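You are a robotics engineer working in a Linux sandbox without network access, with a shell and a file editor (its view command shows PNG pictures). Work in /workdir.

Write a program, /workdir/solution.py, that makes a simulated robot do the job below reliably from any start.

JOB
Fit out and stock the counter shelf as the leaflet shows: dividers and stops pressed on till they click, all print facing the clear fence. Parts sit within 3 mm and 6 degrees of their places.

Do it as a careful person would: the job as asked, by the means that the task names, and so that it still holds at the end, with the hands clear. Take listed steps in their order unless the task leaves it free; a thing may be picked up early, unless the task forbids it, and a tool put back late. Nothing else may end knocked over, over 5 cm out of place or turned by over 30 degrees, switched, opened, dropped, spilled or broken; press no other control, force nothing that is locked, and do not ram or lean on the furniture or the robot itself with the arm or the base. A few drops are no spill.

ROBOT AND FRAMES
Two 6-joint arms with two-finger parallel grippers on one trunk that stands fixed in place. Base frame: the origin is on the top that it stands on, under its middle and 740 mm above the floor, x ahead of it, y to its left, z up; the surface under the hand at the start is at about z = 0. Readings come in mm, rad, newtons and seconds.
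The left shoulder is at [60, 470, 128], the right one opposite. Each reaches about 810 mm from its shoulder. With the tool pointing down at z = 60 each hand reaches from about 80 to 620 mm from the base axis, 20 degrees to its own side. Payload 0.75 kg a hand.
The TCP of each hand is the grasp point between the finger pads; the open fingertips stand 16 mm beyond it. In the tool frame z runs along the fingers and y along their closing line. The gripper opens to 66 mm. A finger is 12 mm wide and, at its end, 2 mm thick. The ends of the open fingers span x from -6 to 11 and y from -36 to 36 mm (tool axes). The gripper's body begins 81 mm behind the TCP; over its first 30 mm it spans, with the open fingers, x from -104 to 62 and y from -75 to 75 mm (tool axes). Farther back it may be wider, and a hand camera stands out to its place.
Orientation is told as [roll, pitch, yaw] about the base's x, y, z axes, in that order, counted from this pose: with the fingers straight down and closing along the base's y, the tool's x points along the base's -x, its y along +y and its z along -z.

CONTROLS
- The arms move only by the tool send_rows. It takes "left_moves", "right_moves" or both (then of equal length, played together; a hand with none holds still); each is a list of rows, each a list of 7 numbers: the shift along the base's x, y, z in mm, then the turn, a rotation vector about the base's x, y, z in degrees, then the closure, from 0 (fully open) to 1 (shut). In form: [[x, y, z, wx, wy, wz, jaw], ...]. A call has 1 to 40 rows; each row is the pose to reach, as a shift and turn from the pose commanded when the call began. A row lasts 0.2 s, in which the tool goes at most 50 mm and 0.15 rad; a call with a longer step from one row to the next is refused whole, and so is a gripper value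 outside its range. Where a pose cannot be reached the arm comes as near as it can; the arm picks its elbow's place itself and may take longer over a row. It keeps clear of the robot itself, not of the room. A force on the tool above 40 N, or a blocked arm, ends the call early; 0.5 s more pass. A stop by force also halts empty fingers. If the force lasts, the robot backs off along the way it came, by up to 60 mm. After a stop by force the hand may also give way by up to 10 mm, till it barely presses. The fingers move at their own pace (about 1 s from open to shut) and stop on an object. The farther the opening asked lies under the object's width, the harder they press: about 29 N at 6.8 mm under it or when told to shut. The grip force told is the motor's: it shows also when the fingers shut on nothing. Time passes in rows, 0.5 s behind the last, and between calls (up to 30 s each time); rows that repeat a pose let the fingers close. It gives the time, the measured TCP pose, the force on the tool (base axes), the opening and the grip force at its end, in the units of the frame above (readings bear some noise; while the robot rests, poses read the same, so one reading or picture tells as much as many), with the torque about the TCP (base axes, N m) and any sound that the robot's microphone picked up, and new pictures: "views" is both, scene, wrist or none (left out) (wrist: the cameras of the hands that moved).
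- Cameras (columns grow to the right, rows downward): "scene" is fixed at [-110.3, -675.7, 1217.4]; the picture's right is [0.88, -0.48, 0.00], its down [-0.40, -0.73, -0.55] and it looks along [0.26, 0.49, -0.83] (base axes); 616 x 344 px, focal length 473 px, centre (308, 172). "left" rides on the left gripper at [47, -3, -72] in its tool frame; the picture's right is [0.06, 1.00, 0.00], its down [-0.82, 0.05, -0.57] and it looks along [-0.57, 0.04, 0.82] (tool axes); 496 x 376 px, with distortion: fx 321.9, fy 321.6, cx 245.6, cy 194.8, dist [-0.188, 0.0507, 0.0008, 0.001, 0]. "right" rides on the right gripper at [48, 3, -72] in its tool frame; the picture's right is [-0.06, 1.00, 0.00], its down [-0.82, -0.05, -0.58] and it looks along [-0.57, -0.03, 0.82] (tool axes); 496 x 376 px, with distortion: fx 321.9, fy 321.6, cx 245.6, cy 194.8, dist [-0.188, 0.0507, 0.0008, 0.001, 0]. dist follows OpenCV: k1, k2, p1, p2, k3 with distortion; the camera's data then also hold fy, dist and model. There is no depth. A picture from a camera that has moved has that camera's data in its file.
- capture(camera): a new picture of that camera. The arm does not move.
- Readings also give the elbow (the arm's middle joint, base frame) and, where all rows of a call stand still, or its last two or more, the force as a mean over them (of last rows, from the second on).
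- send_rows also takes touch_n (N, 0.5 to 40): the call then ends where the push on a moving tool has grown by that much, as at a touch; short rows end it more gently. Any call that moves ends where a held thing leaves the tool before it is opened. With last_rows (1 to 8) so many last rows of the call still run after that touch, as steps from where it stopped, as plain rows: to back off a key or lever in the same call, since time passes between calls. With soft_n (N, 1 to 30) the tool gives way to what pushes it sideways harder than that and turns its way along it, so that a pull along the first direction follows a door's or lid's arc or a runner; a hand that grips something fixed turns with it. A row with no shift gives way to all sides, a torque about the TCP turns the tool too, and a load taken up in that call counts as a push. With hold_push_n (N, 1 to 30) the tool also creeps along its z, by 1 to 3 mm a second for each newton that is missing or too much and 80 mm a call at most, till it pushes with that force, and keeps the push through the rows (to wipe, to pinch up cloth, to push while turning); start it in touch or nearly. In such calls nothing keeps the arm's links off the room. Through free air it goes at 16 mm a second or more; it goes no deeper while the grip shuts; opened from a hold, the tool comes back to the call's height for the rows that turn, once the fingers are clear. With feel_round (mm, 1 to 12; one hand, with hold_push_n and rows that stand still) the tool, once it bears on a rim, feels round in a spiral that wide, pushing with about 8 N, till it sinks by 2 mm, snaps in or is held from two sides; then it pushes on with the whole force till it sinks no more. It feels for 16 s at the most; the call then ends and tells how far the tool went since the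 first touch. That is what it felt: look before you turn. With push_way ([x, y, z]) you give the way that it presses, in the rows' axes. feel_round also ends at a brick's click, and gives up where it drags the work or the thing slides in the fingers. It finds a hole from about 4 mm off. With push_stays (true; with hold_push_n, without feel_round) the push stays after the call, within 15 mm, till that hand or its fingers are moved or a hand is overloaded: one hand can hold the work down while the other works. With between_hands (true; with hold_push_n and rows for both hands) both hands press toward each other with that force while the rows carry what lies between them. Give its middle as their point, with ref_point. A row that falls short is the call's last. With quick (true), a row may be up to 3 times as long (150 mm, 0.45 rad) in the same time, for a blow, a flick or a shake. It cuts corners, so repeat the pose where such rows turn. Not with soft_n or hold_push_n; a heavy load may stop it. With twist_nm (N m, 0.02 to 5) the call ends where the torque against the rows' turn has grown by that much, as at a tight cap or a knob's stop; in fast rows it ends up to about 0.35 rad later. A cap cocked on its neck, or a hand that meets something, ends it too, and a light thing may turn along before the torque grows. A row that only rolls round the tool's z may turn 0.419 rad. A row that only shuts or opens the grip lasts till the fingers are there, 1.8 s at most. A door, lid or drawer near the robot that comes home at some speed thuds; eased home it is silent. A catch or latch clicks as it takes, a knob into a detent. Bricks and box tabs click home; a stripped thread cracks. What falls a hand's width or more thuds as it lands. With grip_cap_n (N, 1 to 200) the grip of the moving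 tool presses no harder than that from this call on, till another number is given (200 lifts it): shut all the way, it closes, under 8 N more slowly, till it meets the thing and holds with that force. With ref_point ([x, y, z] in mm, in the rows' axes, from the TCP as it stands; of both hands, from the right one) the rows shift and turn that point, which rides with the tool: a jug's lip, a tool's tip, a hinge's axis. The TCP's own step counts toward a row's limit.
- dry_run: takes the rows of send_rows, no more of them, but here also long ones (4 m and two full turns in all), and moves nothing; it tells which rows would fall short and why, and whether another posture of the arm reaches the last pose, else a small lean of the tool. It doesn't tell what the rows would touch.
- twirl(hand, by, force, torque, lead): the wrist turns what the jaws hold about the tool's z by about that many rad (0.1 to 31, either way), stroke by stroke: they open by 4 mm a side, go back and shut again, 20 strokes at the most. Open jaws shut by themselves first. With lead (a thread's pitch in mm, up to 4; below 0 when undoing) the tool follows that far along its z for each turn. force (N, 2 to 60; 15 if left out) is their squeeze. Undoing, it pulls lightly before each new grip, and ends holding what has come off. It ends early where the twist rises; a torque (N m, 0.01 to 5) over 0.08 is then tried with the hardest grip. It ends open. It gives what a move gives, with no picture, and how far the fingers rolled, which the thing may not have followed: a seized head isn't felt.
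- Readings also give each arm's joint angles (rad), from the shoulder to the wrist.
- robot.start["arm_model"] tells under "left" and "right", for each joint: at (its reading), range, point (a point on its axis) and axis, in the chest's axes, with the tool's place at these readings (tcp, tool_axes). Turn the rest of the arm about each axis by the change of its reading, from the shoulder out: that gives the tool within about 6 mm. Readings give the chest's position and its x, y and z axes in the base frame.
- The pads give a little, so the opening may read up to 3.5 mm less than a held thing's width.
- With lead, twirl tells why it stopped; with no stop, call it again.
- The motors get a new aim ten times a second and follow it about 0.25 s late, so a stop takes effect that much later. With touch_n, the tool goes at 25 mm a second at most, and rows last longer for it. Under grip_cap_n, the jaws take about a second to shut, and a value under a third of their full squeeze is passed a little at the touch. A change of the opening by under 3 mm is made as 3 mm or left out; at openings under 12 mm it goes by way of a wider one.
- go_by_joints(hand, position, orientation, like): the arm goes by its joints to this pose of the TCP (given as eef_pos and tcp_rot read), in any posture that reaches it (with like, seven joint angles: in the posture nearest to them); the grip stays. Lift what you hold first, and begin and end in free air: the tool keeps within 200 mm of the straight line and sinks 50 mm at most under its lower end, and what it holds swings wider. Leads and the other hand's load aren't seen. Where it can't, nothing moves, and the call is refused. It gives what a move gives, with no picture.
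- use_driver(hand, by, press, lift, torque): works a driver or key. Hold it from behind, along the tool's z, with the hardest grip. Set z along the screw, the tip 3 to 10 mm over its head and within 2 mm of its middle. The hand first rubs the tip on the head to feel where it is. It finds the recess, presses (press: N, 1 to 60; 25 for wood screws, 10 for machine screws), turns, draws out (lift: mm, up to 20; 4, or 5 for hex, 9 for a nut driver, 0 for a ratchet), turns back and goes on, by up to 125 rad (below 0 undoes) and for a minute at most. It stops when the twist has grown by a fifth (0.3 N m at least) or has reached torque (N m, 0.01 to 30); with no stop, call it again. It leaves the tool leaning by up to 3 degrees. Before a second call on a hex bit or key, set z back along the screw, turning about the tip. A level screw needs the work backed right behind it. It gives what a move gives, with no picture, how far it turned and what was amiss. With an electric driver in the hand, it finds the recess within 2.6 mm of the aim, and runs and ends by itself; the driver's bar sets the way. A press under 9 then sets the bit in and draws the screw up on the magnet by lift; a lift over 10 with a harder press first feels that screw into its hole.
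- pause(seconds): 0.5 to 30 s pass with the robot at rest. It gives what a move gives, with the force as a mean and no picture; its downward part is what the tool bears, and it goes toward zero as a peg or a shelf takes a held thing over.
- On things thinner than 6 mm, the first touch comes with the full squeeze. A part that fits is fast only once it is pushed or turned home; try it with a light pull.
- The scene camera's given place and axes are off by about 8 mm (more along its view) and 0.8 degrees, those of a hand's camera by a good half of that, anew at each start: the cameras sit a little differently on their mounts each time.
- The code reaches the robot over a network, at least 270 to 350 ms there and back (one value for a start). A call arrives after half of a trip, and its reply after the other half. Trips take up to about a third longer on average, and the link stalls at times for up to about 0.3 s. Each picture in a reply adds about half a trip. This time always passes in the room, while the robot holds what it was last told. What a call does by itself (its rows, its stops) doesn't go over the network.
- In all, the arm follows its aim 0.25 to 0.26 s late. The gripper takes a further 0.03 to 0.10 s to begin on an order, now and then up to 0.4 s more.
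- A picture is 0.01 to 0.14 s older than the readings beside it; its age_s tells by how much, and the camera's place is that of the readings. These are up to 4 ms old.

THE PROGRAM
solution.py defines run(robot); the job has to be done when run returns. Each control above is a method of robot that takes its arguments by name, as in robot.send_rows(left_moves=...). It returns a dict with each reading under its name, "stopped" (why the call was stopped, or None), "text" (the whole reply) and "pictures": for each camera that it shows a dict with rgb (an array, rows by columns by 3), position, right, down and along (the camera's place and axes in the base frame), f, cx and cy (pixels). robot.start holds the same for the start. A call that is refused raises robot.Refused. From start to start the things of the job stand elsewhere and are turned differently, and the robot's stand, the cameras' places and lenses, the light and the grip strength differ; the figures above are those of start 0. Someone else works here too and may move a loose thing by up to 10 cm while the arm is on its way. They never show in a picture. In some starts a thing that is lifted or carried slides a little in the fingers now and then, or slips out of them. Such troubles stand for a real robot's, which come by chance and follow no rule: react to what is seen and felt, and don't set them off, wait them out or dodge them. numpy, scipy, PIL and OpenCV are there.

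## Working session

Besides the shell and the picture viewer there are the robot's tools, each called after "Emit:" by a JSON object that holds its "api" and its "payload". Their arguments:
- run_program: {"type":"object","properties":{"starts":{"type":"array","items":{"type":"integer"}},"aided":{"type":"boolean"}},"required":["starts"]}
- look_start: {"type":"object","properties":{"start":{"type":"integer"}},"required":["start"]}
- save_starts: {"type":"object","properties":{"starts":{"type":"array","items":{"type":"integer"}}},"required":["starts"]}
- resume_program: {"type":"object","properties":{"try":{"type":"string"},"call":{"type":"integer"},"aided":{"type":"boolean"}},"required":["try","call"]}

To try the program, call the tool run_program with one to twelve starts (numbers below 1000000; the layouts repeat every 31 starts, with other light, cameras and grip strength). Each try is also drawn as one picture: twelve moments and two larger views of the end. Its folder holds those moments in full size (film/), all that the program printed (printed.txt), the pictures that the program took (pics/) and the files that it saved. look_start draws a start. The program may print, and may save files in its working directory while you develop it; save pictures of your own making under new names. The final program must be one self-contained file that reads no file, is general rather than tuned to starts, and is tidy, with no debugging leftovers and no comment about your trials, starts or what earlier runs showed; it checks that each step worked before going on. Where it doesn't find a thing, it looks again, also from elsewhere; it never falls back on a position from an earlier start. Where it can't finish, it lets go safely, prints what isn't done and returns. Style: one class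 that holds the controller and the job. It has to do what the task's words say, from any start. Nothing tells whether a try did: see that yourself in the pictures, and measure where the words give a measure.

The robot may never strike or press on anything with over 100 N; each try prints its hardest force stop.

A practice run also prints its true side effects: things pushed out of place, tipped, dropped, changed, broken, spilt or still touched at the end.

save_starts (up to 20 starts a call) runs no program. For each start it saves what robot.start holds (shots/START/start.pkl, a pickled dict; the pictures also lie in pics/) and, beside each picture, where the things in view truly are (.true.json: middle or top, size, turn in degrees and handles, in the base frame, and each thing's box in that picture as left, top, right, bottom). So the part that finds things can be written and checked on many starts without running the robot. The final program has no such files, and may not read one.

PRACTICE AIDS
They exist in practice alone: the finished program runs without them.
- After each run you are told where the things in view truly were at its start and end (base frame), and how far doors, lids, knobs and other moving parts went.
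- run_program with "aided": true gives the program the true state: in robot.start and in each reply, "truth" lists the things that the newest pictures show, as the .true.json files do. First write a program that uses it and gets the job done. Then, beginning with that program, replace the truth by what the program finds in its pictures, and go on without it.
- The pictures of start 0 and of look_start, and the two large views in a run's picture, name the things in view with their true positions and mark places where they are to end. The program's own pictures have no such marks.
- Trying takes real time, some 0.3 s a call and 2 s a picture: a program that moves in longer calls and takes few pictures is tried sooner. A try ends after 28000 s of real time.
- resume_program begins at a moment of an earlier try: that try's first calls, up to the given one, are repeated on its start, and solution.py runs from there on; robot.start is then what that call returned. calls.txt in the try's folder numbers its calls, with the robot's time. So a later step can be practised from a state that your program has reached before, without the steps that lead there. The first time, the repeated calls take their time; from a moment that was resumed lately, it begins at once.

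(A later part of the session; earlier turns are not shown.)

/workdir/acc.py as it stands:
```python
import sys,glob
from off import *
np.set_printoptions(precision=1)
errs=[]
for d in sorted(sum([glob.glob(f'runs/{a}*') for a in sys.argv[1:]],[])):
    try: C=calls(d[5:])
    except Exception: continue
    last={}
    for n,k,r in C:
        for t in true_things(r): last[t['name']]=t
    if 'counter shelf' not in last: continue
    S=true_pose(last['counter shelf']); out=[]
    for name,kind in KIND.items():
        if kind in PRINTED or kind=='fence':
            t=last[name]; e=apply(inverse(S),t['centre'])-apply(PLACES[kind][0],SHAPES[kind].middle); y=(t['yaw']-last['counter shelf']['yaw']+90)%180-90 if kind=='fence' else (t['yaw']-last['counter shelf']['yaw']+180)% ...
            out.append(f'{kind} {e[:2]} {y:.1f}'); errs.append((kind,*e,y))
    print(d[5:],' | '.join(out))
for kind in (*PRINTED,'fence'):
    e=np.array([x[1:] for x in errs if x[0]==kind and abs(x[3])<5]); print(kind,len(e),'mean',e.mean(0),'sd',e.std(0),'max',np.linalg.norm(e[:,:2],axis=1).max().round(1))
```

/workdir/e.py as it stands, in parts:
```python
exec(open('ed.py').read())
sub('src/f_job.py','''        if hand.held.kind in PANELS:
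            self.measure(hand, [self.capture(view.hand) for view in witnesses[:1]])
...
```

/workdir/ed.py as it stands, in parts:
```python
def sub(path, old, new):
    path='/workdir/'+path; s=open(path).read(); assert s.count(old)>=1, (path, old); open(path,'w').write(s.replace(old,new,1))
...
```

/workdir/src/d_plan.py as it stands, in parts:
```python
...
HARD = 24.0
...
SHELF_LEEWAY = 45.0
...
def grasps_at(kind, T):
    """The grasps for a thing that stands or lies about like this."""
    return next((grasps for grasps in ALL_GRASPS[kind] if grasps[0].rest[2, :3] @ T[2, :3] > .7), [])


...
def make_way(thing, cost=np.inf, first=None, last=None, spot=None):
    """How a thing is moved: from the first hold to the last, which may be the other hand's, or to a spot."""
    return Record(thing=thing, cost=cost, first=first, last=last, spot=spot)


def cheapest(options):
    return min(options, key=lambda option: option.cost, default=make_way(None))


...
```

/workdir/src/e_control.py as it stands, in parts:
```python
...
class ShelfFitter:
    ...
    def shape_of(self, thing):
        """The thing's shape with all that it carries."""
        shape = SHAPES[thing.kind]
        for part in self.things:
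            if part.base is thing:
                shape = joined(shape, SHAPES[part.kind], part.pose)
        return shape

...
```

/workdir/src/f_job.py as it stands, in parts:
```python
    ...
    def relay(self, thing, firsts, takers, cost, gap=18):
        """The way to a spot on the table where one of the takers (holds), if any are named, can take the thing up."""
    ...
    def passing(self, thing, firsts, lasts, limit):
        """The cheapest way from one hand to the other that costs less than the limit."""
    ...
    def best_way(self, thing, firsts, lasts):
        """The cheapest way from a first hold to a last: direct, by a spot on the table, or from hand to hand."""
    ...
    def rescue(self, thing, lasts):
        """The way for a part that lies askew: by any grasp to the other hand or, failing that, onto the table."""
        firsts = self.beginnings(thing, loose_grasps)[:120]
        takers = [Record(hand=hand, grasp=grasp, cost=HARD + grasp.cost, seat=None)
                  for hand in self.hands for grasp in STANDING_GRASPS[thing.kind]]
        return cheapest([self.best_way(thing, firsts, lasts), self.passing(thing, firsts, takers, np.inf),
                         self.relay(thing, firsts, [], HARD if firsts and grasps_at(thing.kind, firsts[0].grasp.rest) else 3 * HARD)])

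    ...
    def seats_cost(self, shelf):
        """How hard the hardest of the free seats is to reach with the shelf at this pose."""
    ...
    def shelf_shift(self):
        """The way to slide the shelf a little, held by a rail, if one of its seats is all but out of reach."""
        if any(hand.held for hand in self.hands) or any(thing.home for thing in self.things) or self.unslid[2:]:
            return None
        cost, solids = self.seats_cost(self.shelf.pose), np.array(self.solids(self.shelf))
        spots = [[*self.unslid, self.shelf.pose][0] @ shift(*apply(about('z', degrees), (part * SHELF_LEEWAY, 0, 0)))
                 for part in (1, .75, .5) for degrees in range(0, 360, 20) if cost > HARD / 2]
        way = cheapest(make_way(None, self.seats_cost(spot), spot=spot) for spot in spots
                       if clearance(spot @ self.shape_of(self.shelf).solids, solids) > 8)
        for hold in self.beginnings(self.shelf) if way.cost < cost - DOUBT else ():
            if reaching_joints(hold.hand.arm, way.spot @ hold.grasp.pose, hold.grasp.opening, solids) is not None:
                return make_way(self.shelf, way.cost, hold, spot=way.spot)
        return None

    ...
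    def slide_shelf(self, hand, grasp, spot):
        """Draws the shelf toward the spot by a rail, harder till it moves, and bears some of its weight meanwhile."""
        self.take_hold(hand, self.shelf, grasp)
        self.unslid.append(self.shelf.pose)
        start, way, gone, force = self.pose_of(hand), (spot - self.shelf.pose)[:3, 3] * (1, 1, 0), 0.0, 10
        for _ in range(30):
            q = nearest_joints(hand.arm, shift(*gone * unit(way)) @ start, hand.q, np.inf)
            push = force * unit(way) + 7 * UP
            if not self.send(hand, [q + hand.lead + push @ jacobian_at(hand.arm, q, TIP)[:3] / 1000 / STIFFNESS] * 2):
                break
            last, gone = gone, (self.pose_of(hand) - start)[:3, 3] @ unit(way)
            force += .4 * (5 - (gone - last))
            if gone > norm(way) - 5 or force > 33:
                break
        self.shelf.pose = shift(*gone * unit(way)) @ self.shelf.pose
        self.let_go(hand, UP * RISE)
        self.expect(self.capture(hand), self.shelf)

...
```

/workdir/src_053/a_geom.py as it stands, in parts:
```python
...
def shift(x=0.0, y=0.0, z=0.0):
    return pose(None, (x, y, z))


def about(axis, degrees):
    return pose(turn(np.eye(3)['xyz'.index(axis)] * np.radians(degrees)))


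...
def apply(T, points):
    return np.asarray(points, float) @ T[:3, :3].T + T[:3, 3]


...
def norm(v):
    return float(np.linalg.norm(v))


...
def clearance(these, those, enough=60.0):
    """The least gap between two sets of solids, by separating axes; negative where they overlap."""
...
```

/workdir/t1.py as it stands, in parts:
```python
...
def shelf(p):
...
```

```bash
cd /workdir && cat src/d_plan.py
```

```text
# ---------------------------------------------------------------- grasps

# Where each part belongs, in the shelf's frame and in the leaflet's order.
PLACES = {
    'stop': [shift(x, STUD_Y, DECK) for x in STUDS],
    'divider': [shift(x, 0, DECK) @ about('z', 90) for x in RAILS],
    'fence': [shift(0, FENCE_Y, DECK)],
    **{kind: [shift(x, PACK_Y, DECK)] for kind, x in zip(PACK_SIZES, STUDS)},
    'header': [shift(0, HEADER_Y + .4, DECK)],
}
RACKED = {'fence': shift(0, -HOLDER_SLOTS, HOLDER_FLOOR), 'header': shift(0, HOLDER_SLOTS, HOLDER_FLOOR)}
STEPS = [('stop',), ('divider',), ('fence',), tuple(PACK_SIZES), ('header',)]

# The grip (N) for the packs: two hands together must not crush one.
GRIPS = {'green': 25, 'blue': 15, 'red': 25}

# For a part that stands: the fingertips' height on it and their places along it, the tool's greatest lean,
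# the play on each side as they come down, and the heights over its seat at which it arrives and enters its place.
HOLDS = {
    'stop': Record(height=22, along=(0,), lean=30, play=9, hover=40, entry=8),
    'divider': Record(height=35, along=(0, 38), lean=45, play=9, hover=40, entry=8),
    'fence': Record(height=23.5, along=(0, 30, 55, 65, 75, 85, 95, 105), lean=40, play=6, hover=65, entry=10),
    'header': Record(height=112, along=(0, 20, 40, 60), lean=35, play=10, hover=45, entry=20),
    'green': Record(height=47, along=(0, 12, 25), lean=60, play=10.5, hover=70, entry=11),
    'blue': Record(height=68, along=(0, 8), lean=60, play=10.5, hover=70, entry=11),
    'red': Record(height=54, along=(0, 10, 18), lean=60, play=10.5, hover=70, entry=11),
}
# The tries to enter a panel: the end that goes in first, and how far to its side it is aimed.
PANEL_TRIES = [(0, 0), (1, 0), (-1, 0), (1, 1.6), (-1, -1.6), (0, 0)]
RISE = 40.0
RELEASE = 10.0
DETOUR = 8.0
HARD = 24.0
DOUBT = 5.0
PATIENCE = 12
SHELF_LEEWAY = 45.0
SPARE_TRAVEL = np.array([.008, .05, .03, .05, .04, .1])
MEETING_TRAVEL = np.array([.1, .1, .1, .1, .1, .35])


def make_grasp(tips, lean, width, play, cost, rest=np.eye(4)):
    """A grasp on a part in this rest. The fingertips lie at the pose tips over the table and close along its y."""
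    tips = inverse(rest) @ tips
    return Record(pose=tips @ about('y', lean) @ DOWN @ shift(*-TIP), tips=tips[:3, 3], width=width, rest=rest,
                  opening=min(width + 2 * play, FULL_OPENING), cost=cost + (lean / 15) ** 2, square=True)


def by_cost(options):
    return sorted(options, key=lambda option: option.cost)


def standing_grasps(kind):
    hold, (a, b, _) = HOLDS[kind], SHAPES[kind].high
    places, leans = {side * x for x in hold.along for side in (1, -1)}, range(-hold.lean, hold.lean + 1, 5)
    ways = [(yaw, 2 * b if kind in PACK_SIZES else 3.5) for yaw in (0, 180)]
    grasps = [make_grasp(about('z', yaw) @ shift(x, 0, hold.height), lean, width, hold.play, (3 * x / a) ** 2)
              for (yaw, width), x, lean in itertools.product(ways, places, leans)]
    return by_cost(grasp for grasp in grasps if clearance(grasp.pose @ GRIPPER_BODY, SHAPES[kind].solids) > 8)


def pinches(rest, points, yaw, width, heights, slants=(0,), most=40):
    """Grasps with the fingertips low at these points of a thing in this rest, which close across the yaw."""
    return by_cost(make_grasp(shift(*apply(rest, point)[:2], height + 5.5 * np.sin(np.radians(abs(lean))))
                              @ about('z', yaw) @ about('x', slant) @ way, lean, width, 9,
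                              ((slant - slants[0]) / 5) ** 2 + height - heights[0] + abs(point[0]) / 40, rest)
                   for point, height, slant, way, lean
                   in itertools.product(points, heights, slants, EITHER_WAY, range(-most, most + 1, 5)))


def fallen_grasps(kind):
    """For each way in which a part can lie and yet be taken up: its grasps."""
    if kind not in PACK_SIZES:
        rest = lying(kind)
        return {'stop': [pinches(rest, [(0, 0, 7)], 90, 32, (3.5, 8), (0, 5, -5, 10, -10))],
                'divider': [pinches(rest, [(x, 4, 5.4) for x in (0, 32, -32)], 0, 10.8, (9.5,), (7, 0), 30)],
                'fence': [pinches(rest, [(x, 0, 17) for x in (0, 40, -40, 80, -80)], 0, 34, (.5,), most=20)],
                'header': []}[kind]
    (a, b, c), middle = PACK_SIZES[kind], [SHAPES[kind].middle]
    ways = [('y', 90, 0, b, a), ('y', -90, 0, b, a), ('x', 180, 0, b, c), ('x', 90, 90, a, b), ('x', -90, 90, a, b)]
    return [pinches(lying(kind, axis, degrees), middle, yaw, width, (top - 24, top - 16), (0, 8, -8))
            for axis, degrees, yaw, width, top in ways if width < FULL_OPENING - 10]


STANDING_GRASPS = {kind: standing_grasps(kind) for kind in HOLDS}
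ALL_GRASPS = {kind: [STANDING_GRASPS[kind], *fallen_grasps(kind)] for kind in HOLDS}
ALL_GRASPS['shelf'] = [pinches(np.eye(4), [(x, 0, 0) for x in RAILS], 90, 5.5, (DECK + 3,), most=25)]


def stands(T):
    return T[2, 2] > .7


def grasps_at(kind, T):
    """The grasps for a thing that stands or lies about like this."""
    return next((grasps for grasps in ALL_GRASPS[kind] if grasps[0].rest[2, :3] @ T[2, :3] > .7), [])


def skewed_grasps(kind, T):
    """Grasps that are turned about the upright against the part's faces: good enough to move it."""
    grasps = []
    for grasp, skew in itertools.product(grasps_at(kind, T), (10, -10, 20, -20, 30, -30)):
        skewed = twisted(shift(*grasp.tips), np.r_[NOWHERE, T[2, :3] * np.radians(skew)], grasp.pose)
        opening = min(grasp.opening + abs(skew), FULL_OPENING)
        if clearance(skewed @ gripper_solids(opening), SHAPES[kind].solids) > 2:
            grasps.append(Record(**{**vars(grasp), 'pose': skewed, 'opening': opening, 'square': False,
                                    'cost': grasp.cost + (skew / 7) ** 2}))
    return by_cost(grasps)


def loose_grasps(kind, T):
    """Grasps across any two faces of a part that lies askew, from any side but from below."""
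    shape, grasps = SHAPES[kind], []
    rests = [np.eye(4), *[lying(kind, *way) for way in (('x', 90), ('x', -90), ('x', 180), ('y', 90), ('y', -90))]]
    for (middle, _, halves), k in itertools.product(zip(*box_parts(shape.solids)), range(3)):
        spans = np.linspace(-1, 1, 5)[:, None] * np.maximum(0, halves - 12) * (np.arange(3) != k)
        points = middle + np.unique(np.round(list(itertools.product(*spans.T)) + NOWHERE, -1), axis=0)
        for point, degrees in itertools.product(points, range(0, 360, 15)) if halves[k] < 28 else ():
            tips = pose(np.roll(np.eye(3), k - 1, 0), point) @ about('y', degrees) @ shift(z=-4)
            steep, tool = T[2, :3] @ tips[:3, 2], tips @ DOWN @ shift(*-TIP)
            if steep > -.1 and clearance(tool @ gripper_solids(2 * halves[k] + 2), shape.solids) > .5:
                rest = max(rests, key=lambda rest: rest[2, :3] @ tips[:3, 2])
                cost = 12 * (1 - steep) + (norm(point - shape.middle) / 40) ** 2
                grasps += [make_grasp(rest @ tips @ way, 0, 2 * halves[k], 6, cost, rest) for way in EITHER_WAY]
    return by_cost(grasps)


def fit_to_insert(kind, grasp):
    """A part that has to click is pushed home only by a grasp over its middle."""
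    return grasp.square and stands(grasp.rest) and (kind not in CLICKING or abs(grasp.tips[0]) < 10)


def held_grasp(grasp, in_hand):
    """The grasp as it has turned out, given the part's pose in the hand."""
    return Record(**{**vars(grasp), 'pose': inverse(in_hand), 'tips': apply(inverse(in_hand), TIP), 'cost': 0.0})


def drawn_up(T, height):
    """The tool's pose, raised as steeply as the faces between its fingers allow."""
    return shift(*height * (unit(UP - T[2, 1] * T[:3, 1]) if abs(T[2, 1]) < .85 else -T[:3, 2])) @ T


def has_travel(arm, q, spare):
    """Whether each joint can still turn this far either way."""
    return (np.minimum(q - arm.limits[:, 0], arm.limits[:, 1] - q) >= spare).all()


def reaching_joints(arm, T, opening, solids, rise=RISE, room=2.5):
    """The joint angles at this pose if the tool can come straight down to it from that much higher, else None."""
    q = natural_joints(arm, T)
    if q is None or not has_travel(arm, q, SPARE_TRAVEL):
        return None
    lifts, fingers = np.array([drawn_up(T, z) for z in (0, rise / 2, rise)])[:, None], finger_solids(opening)
    body = arm_room(arm, GRIPPER_BODY, q, solids)
    free = (body.gap > 2 * room and body.height > 15 and clearance(lifts @ GRIPPER_BODY, solids) > 2 * room
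            and lowest(T @ fingers) > -2.5 and clearance(lifts @ fingers, solids) > room)
    return q if free and solve_joints(arm, drawn_up(T, rise), q) is not None else None


def cramped(arm, q):
    """Whether the gripper comes so near the robot's body that the robot may refuse the posture."""
    return q[2] > TIGHT_FOLD or clearance(forward(arm, q)[0] @ gripper_solids(FULL_OPENING), TRUNK) < 20


def strain(q):
    """The cost of working near the end of the shoulder's swing."""
    return max(0, (q[0] - WIDEST_SWING + .045) / .01) ** 2


def pinched(in_hand, grasp):
    """The part's pose in the hand once the shut fingers have squared and centred it."""
    way = in_hand[:3, :3] @ np.round(grasp.pose[:3, 1])
    tips = apply(in_hand, grasp.tips)
    return rigid(shift(tips[0], 0, tips[2]) @ pose(turn(np.cross(way, (0, 1, 0)))) @ shift(*-tips) @ in_hand)


def can_share(giver, taker):
    """Whether both grippers find room on the part."""
    if clearance(giver.grasp.pose @ GRIPPER_BODY, taker.grasp.pose @ GRIPPER_BODY) < 20:
        return False
    coming = [taker.grasp.pose @ shift(z=-back) @ gripper_solids(taker.grasp.opening) for back in (0, RISE)]
    return clearance(coming, giver.grasp.pose @ gripper_solids(giver.grasp.width + RELEASE)) > 5


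def meeting_poses(kind, giver, taker, solids):
    """Poses in the air at which a part can pass from one hold (hand and grasp) to the other."""
    holds = (giver, taker)
    tips = (giver.grasp.tips + taker.grasp.tips) / 2
    wrists = [apply(hold.grasp.pose, (0, 0, -200)) - tips for hold in holds]
    across = unit(wrists[0] - wrists[1]) * SIDE[giver.hand.name]
    ahead = unit(np.cross(across, wrists[0] + wrists[1]))
    upright = inverse(pose(np.c_[ahead, across, np.cross(ahead, across)], tips))
    for (x, y, z), yaw, pitch in MEETINGS:
        T = shift(x, y, z) @ about('z', yaw) @ about('y', pitch) @ upright
        if lowest(solids_of(kind, T)) < FLOOR + 12 or clearance(solids_of(kind, T), solids) < 40:
            continue
        postures = [natural_joints(hold.hand.arm, T @ hold.grasp.pose) for hold in holds]
        if all(q is not None and abs(q[3]) < 1.35 and has_travel(hold.hand.arm, q, MEETING_TRAVEL)
               and solve_joints(hold.hand.arm, T @ hold.grasp.pose @ shift(z=-2 * RISE), q) is not None
               and (room := arm_room(hold.hand.arm, gripper_solids(hold.grasp.opening), q, solids)).gap > 40
               and room.height > FLOOR for hold, q in zip(holds, postures)):
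            yield T


MEETINGS = [((x, y, z), yaw, pitch) for z in (140, 190, 240, 290) for yaw in (0, 25, -25) for pitch in (0, -20)
            for x in (300, 370, 230) for y in (0, 60, -60)]


# ---------------------------------------------------------------- where to look from

SURVEY = [(240, -30, 0), (450, -8, 0), (450, 22, 0), (240, 25, 0), (320, -15, -150), (330, 40, -70), (450, 48, 0),
          (460, 66, -70), (460, 72, 0), (430, 72, 85), (320, 50, 150), (240, 72, 35), (260, 62, 0)]
SECOND_SURVEY = [(340, -40, 50), (440, 5, 60), (340, 10, 0), (440, 35, -50), (440, 40, 130), (340, 55, 20),
                 (450, 70, 150), (340, 72, -110), (220, 45, 100), (220, 0, -90)]
SHELF_VIEWS = [(0, 42, 400), (35, 55, 330), (70, 65, 300), (130, 75, 290), (0, 70, 290), (-30, 50, 330),
               (-70, 60, 320), (-130, 75, 290)]
OUTLOOKS = list(itertools.product(range(0, 360, 20), ((70, 240), (50, 230), (32, 230), (60, 320), (40, 310), (25, 320),
                                                      (50, 420), (32, 420))))
ROUGH_VIEW = np.array([12, 12, 10, .045, .045, .05])
TRUE_VIEW = np.array([2.5, 2.5, 2.5, .008, .008, .008])
IN_HAND = np.array([4, .4, 4, .012, .08, .012])
IN_OTHER_HAND = np.array([5, 5, 5, .05, .05, .05])
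PANEL_IN_HAND = np.array([10, .6, 5, .02, .12, .012])
PANEL_EDGE_ON = np.array([1, 5, 1, .05, .01, .05])
IN_SLOT = np.array([1, 5, 1, .003, .003, .02])
ON_TABLE = np.array([7, 7, 2, .01, .01, .08])
ON_SHELF = np.array([2.5, 2.5, .5, .01, .01, .04])
NEAR_GUESS = np.array([3, 3, 3, .03, .03, .03])
LEAST_SCORE = .4
FINE = np.array([.5, .5, 1.5, .012, .012, .006])
FAIR = np.array([1.5, 1.5, 1.5, .03, .03, .025])
STANDING = np.array([.7, .7, 1.7, .03, .03, .015])
FREE = (50, 50, 50, .3, .3, .3)
WIDE = (24, 12, 6, 3, 2)


def spread_at(kind, T):
    """How far a thing at this pose may be from it: one that isn't flat on the table may also slant otherwise."""
    flat = max(abs(rest[2, :3] @ T[2, :3]) for rest in RESTS[kind]) > .9993 and lowest(solids_of(kind, T)) < 6
    return ON_TABLE if flat else ASKEW


def spun(kind, T, axis, degrees):
    """A box's pose after a turn about one of its own axes, with its bottom as high as before."""
    after = T @ shift(*SHAPES[kind].middle) @ about(axis, degrees) @ shift(*-SHAPES[kind].middle)
    return shift(z=lowest(solids_of(kind, T)) - lowest(solids_of(kind, after))) @ after


def nearest_alike(kind, T, before):
    """Of the poses at which a thing looks as at T, the one that can be grasped and is turned least from before."""
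    poses = [T, *[spun(kind, T, axis, 180) for axis in ('z' if kind in CLICKING else 'xyz') if kind in PLACES]]
    return max(poses, key=lambda each: np.trace(each[:3, :3].T @ before[:3, :3])
               + 5 * (kind in PLACES and bool(grasps_at(kind, each))))


def look_alikes(kind, T):
    """The poses, a quarter turn from T, at which a pack has nearly the same outline."""
    sizes = PACK_SIZES.get(kind, ())
    return [spun(kind, T, axis, 90) for k, axis in enumerate('xyz') if sizes and abs(sizes[k - 1] - sizes[k - 2]) < 8]


def tipped(kind, seat, end, inset):
    """A panel's seat, tipped so that the corner at this end (1 or -1; 0 for none) is lowest and inset in its slot."""
    half = SHAPES[kind].high[0]
    return seat @ shift(end * (half - inset)) @ pose(turn((0, 5 * end / half, 0))) @ shift(-end * half)


def make_way(thing, cost=np.inf, first=None, last=None, spot=None):
    """How a thing is moved: from the first hold to the last, which may be the other hand's, or to a spot."""
    return Record(thing=thing, cost=cost, first=first, last=last, spot=spot)


def cheapest(options):
    return min(options, key=lambda option: option.cost, default=make_way(None))


def make_thing(kind, base=None, T=np.eye(4)):
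    """A thing whose pose is given on its base: a hand, another thing, or None for the table."""
    return Record(kind=kind, base=base, pose=T, lost=base is None, print_known=kind not in PRINTED, home=False,
                  trail=[], searches=0)
```

```bash
cd /workdir && python3 acc.py 054 055 | cut -c1-170; sed -n 108,135p src/b_shapes.py
```

```text
054_start125 fence [-0.7  1. ] 0.0 | header [-0.5 -0.7] 0.0 | green [ 1.2 -0.6] 0.0 | blue [-0.3 -0. ] 0.0 | red [0.1 1.1] 1.0
054_start130 fence [ 0.1 -0.7] 0.0 | header [-0.3 -1. ] 0.0 | green [ 0.7 -0.1] 0.0 | blue [0.1 0.7] 0.0 | red [-0.5 -0.1] 0.0
054_start134 fence [-0.8  0.2] 0.0 | header [ 0.4 -0.7] 0.0 | green [-0.2  0.3] 0.0 | blue [-0.6 -0. ] 0.0 | red [0.1 1.6] 0.0
054_start138 fence [0.8 0.5] 0.0 | header [ 1.  -0.8] 0.0 | green [-0.7 -0.1] 0.0 | blue [ 0.9 -0.1] 0.0 | red [-1.8 -1. ] 0.0
054_start139 fence [-0.4  0. ] 0.0 | header [ 0.5 -0.7] 0.0 | green [ 0.8 -0.5] 0.0 | blue [-0.6  1. ] 0.0 | red [0.8 1.8] 0.0
054_start140 fence [-0.3  0.4] 0.0 | header [-0.4 -1. ] 0.0 | green [-0.  0.] 0.0 | blue [-0.2 -0.6] 0.0 | red [ 1.  -1.3] -1.0
054_start141 fence [-1.3  0.3] 0.0 | header [-0.6 -0.7] -1.0 | green [0.6 1. ] 0.0 | blue [-1.3  1.9] -2.0 | red [ 0.  -0.1] 0.0
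054_start142 fence [-0.   0.1] 0.0 | header [ 0.  -0.8] 0.0 | green [1.6 0.5] 0.0 | blue [-0.  -0.5] 0.0 | red [-0.7 -0.5] -1.0
054_start143 fence [-0.4 -0.2] -1.0 | header [ 1.1 -1.3] 0.0 | green [0.3 0.1] -1.0 | blue [-0.5  0.9] -1.0 | red [-0.1 -0.7] -1.0
054_start144 fence [-0.5  0.1] 0.0 | header [-0.2  0.1] 0.0 | green [-0.   0.5] 0.0 | blue [-0.8 -0.2] 0.0 | red [-0.2 -0.1] 0.0
054_start145 fence [-0.  0.] 0.0 | header [-0.5 -1.4] 0.0 | green [-0.9 -1.1] 0.0 | blue [-0.3 -0.9] 0.0 | red [-0.2  0.4] 0.0
054_start146 fence [1.4 0.1] 0.0 | header [-0.5 -0.7] 0.0 | green [0.2 0.4] 0.0 | blue [1.7 1.1] 0.0 | red [0.1 0.1] 1.0
055_start147 fence [-0.1  0.1] 0.0 | header [ 1.2 -0.8] 0.0 | green [ 1.  -2.2] 0.0 | blue [-0.6 -2.7] 0.0 | red [-0.3 -1. ] 0.0
055_start148 fence [0.  0.1] 0.0 | header [ 0.  -0.8] 0.0 | green [-1.4  0.5] 0.0 | blue [ 0.  -0.5] 0.0 | red [-0.7 -0.5] 0.0
055_start149 fence [-1.   0.1] 0.0 | header [ 0.  -0.8] 0.0 | green [ 0.6 -0.5] 0.0 | blue [-1.  -0.5] 0.0 | red [-0.7 -0.5] 0.0
055_start150 fence [0.3 0.8] 0.0 | header [-0.5 -1.3] 0.0 | green [-0.4 -0.4] 1.0 | blue [1.2 0.3] 0.0 | red [-1.2  1. ] 0.0
055_start151 fence [-1.   0.1] 0.0 | header [ 0.  -2.8] 0.0 | green [-0.4 -0.5] 0.0 | blue [-1.  -0.5] 0.0 | red [-0.7  0.5] 1.0
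055_start152 fence [ 0.4 -0.2] 0.0 | header [ 0.2 -0.3] 0.0 | green [-0.2 -0.6] 0.0 | blue [-1.2  0.6] 0.0 | red [-0.1  0.2] 0.0
055_start153 fence [-0.6  0.8] 0.0 | header [-0.1 -0.6] 0.0 | green [0.1 1.1] 0.0 | blue [-0.2 -0.1] 0.0 | red [-0.1 -0.7] 0.0
055_start154 fence [-0.7 -0.1] 0.0 | header [-0.3 -0.6] 0.0 | green [-0.1  0. ] 0.0 | blue [-1.   0.1] 1.0 | red [ 0.2 -1.5] -1.0
055_start155 fence [0.  0.1] 0.0 | header [ 0.  -0.8] 0.0 | green [-0.4  0.5] 0.0 | blue [-1.   0.5] 0.0 | red [-0.7  0.5] 0.0
055_start156 fence [-127.9 -113.8] 4.0 | header [-124.4 -292.6] -176.0 | green [-82.1 270.4] 86.0 | blue [-243.6   -0.8] -153.0 | red [-398.4  152.5] 10.0
055_start157 fence [-0.6  0.3] 0.0 | header [ 1.  -0.8] 0.0 | green [-0.3  2.1] 0.0 | blue [ 0.3 -0.9] 0.0 | red [-0.4 -0.8] 0.0
055_start158 fence [-260.6 -119.2] -17.0 | header [-275.8 -295.7] 163.0 | green [-206.6  -26.2] -173.0 | blue [-331.9  107.1] -27.0 | red [-312.3  170.5] 148.0
green 22 mean [0.1 0.  0.1 0. ] sd [0.7 0.8 0.  0.3] max 2.4
blue 22 mean [-0.3 -0.   0.1 -0.1] sd [0.8 0.9 0.  0.5] max 2.7
red 22 mean [-0.3 -0.1  0.6 -0. ] sd [0.6 0.9 0.  0.6] max 2.0
header 22 mean [ 0.1 -0.9  0.5 -0. ] sd [0.5 0.5 0.  0.2] max 2.8
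fence 22 mean [-0.2  0.2 -0.  -0. ] sd [0.6 0.4 0.  0.2] max 1.4
        rows += edge(far + .06 * inner, far + inner, back, 1.5, (0, -side, 0))
        rows += edge(far + (1.5, 0, 0), far + (9.5, 0, 0), back, 1.3, (0, -side, 0))
    return make_shape((rows, []))


# The shelf's frame: x along it, y from the fence back to the header, z up from the table.
DECK, PEG_TOP = 18.0, 26.0
RAILS = (-133.0, -24.3, 44.3, 133.0)
STUDS, STUD_Y = (-78.6, 10.0, 88.7), .8
FENCE_Y, HEADER_Y, PACK_Y = -64.1, 66.4, -32.5
# The holder's frame: x along it, y from its fence to its header, z up from the table.
HOLDER_FLOOR, HOLDER_SLOTS = 8.0, 24.0
PACK_SIZES = {'green': (90, 45, 68), 'blue': (50, 45, 90), 'red': (70, 45, 75)}
PRINTED, CLICKING, PANELS = (*PACK_SIZES, 'header'), ('stop', 'divider'), ('fence', 'header')

SHAPES = {
    'shelf': make_shape(block(0, 0, 148.2, 78.2, 3, DECK, 5, (.3, 1)),
                        slot(FENCE_Y, 139.7, 6.4, DECK, 28, 136, 2.95, 5),
                        slot(HEADER_Y, 94.4, 6.4, DECK, 38, 90.9, 2.8, 5),
                        *[peg(x, 0, 2.85, 45, 4) for x in RAILS],
                        *[peg(x, STUD_Y, 11.8, 4.15, 3) for x in STUDS]),
    'holder': make_shape(block(0, 0, 144.8, 37.3, 0, HOLDER_FLOOR, 5, (.4, 1)),
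                         block(0, -HOLDER_SLOTS, 140.5, 7, HOLDER_FLOOR, 24.4, 5),
                         block(0, HOLDER_SLOTS, 95.5, 7, HOLDER_FLOOR, 24.4, 5)),
    'stop': make_shape(block(0, 0, 16, 8.2, 0, 11, 2), blade(16, 11, 42, 8, 2)),
    'divider': make_shape(block(0, 0, 48.9, 7, 0, 10.8, 3, .7), blade(54, 10.8, 55, 12.2, 3, 'band')),
    'fence': make_shape(strip(135, 1.9, 34)),
    'header': make_shape(block(0, 0, 90, 2, 0, 135, 4)),
```

```bash
cd /workdir && python3 - <<'EOF'
from ed import *
sub('src/d_plan.py','SHELF_LEEWAY = 45.0','SHELF_LEEWAY = 43.0')
sub('src/f_job.py','''        spots = [[*self.unslid, self.shelf.pose][0] @ shift(*apply(about('z', degrees), (part * SHELF_LEEWAY, 0, 0)))
                 for part in (1, .75, .5) for degrees in range(0, 360, 20) if cost > HARD / 2]
        way = cheapest(make_way(None, self.seats_cost(spot), spot=spot) for spot in spots
                       if clearance(spot @ self.shape_of(self.shelf).solids, solids) > 8)
''','''        origin, shelf = [*self.unslid, self.shelf.pose][0], self.shape_of(self.shelf).solids
        spots = [origin @ shift(*apply(about('z', degrees), (part * SHELF_LEEWAY, 0, 0)))
                 for part in (1, .8, .6) for degrees in range(0, 360, 20) if cost > HARD / 2]
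        way = cheapest(make_way(None, self.seats_cost(spot) + norm((spot - origin)[:3, 3]) / 6, spot=spot)
                       for spot in spots if clearance(spot @ shelf, solids) > 8)
''')
sub('src/f_job.py','''            force += .4 * (5 - (gone - last))
            if gone > norm(way) - 5 or force > 33:''','''            force += .4 * (min(5, (norm(way) - gone) / 3) - (gone - last))
            if gone > norm(way) - 5 or force > 33:''')
sub('src/f_job.py','''        return cheapest([self.best_way(thing, firsts, lasts), self.passing(thing, firsts, takers, np.inf),
                         self.relay(thing, firsts, [], HARD if firsts and grasps_at(thing.kind, firsts[0].grasp.rest) else 3 * HARD)])''','''        lies_well = firsts and grasps_at(thing.kind, firsts[0].grasp.rest)
        return cheapest([self.best_way(thing, firsts, lasts), self.passing(thing, firsts, takers, np.inf),
                         self.relay(thing, firsts, [], HARD if lies_well else 3 * HARD)])''')
EOF
./mk.sh None None; awk 'length>122 {print FILENAME": "FNR": "length}' src/*.py
```

```text
2544 lines
src/a_geom.py: 230: 124
src/b_shapes.py: 58: 132
src/b_shapes.py: 150: 127
src/c_vision.py: 113: 123
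src/c_vision.py: 171: 123
src/c_xhunt.py: 124: 123
src/d_paths.py: 175: 124
src/e_control.py: 324: 125
src/e_control.py: 388: 123
src/f_job.py: 12: 126
src/f_job.py: 51: 127
src/f_job.py: 93: 125
src/f_job.py: 138: 125
src/f_job.py: 170: 126
src/f_job.py: 481: 123
```

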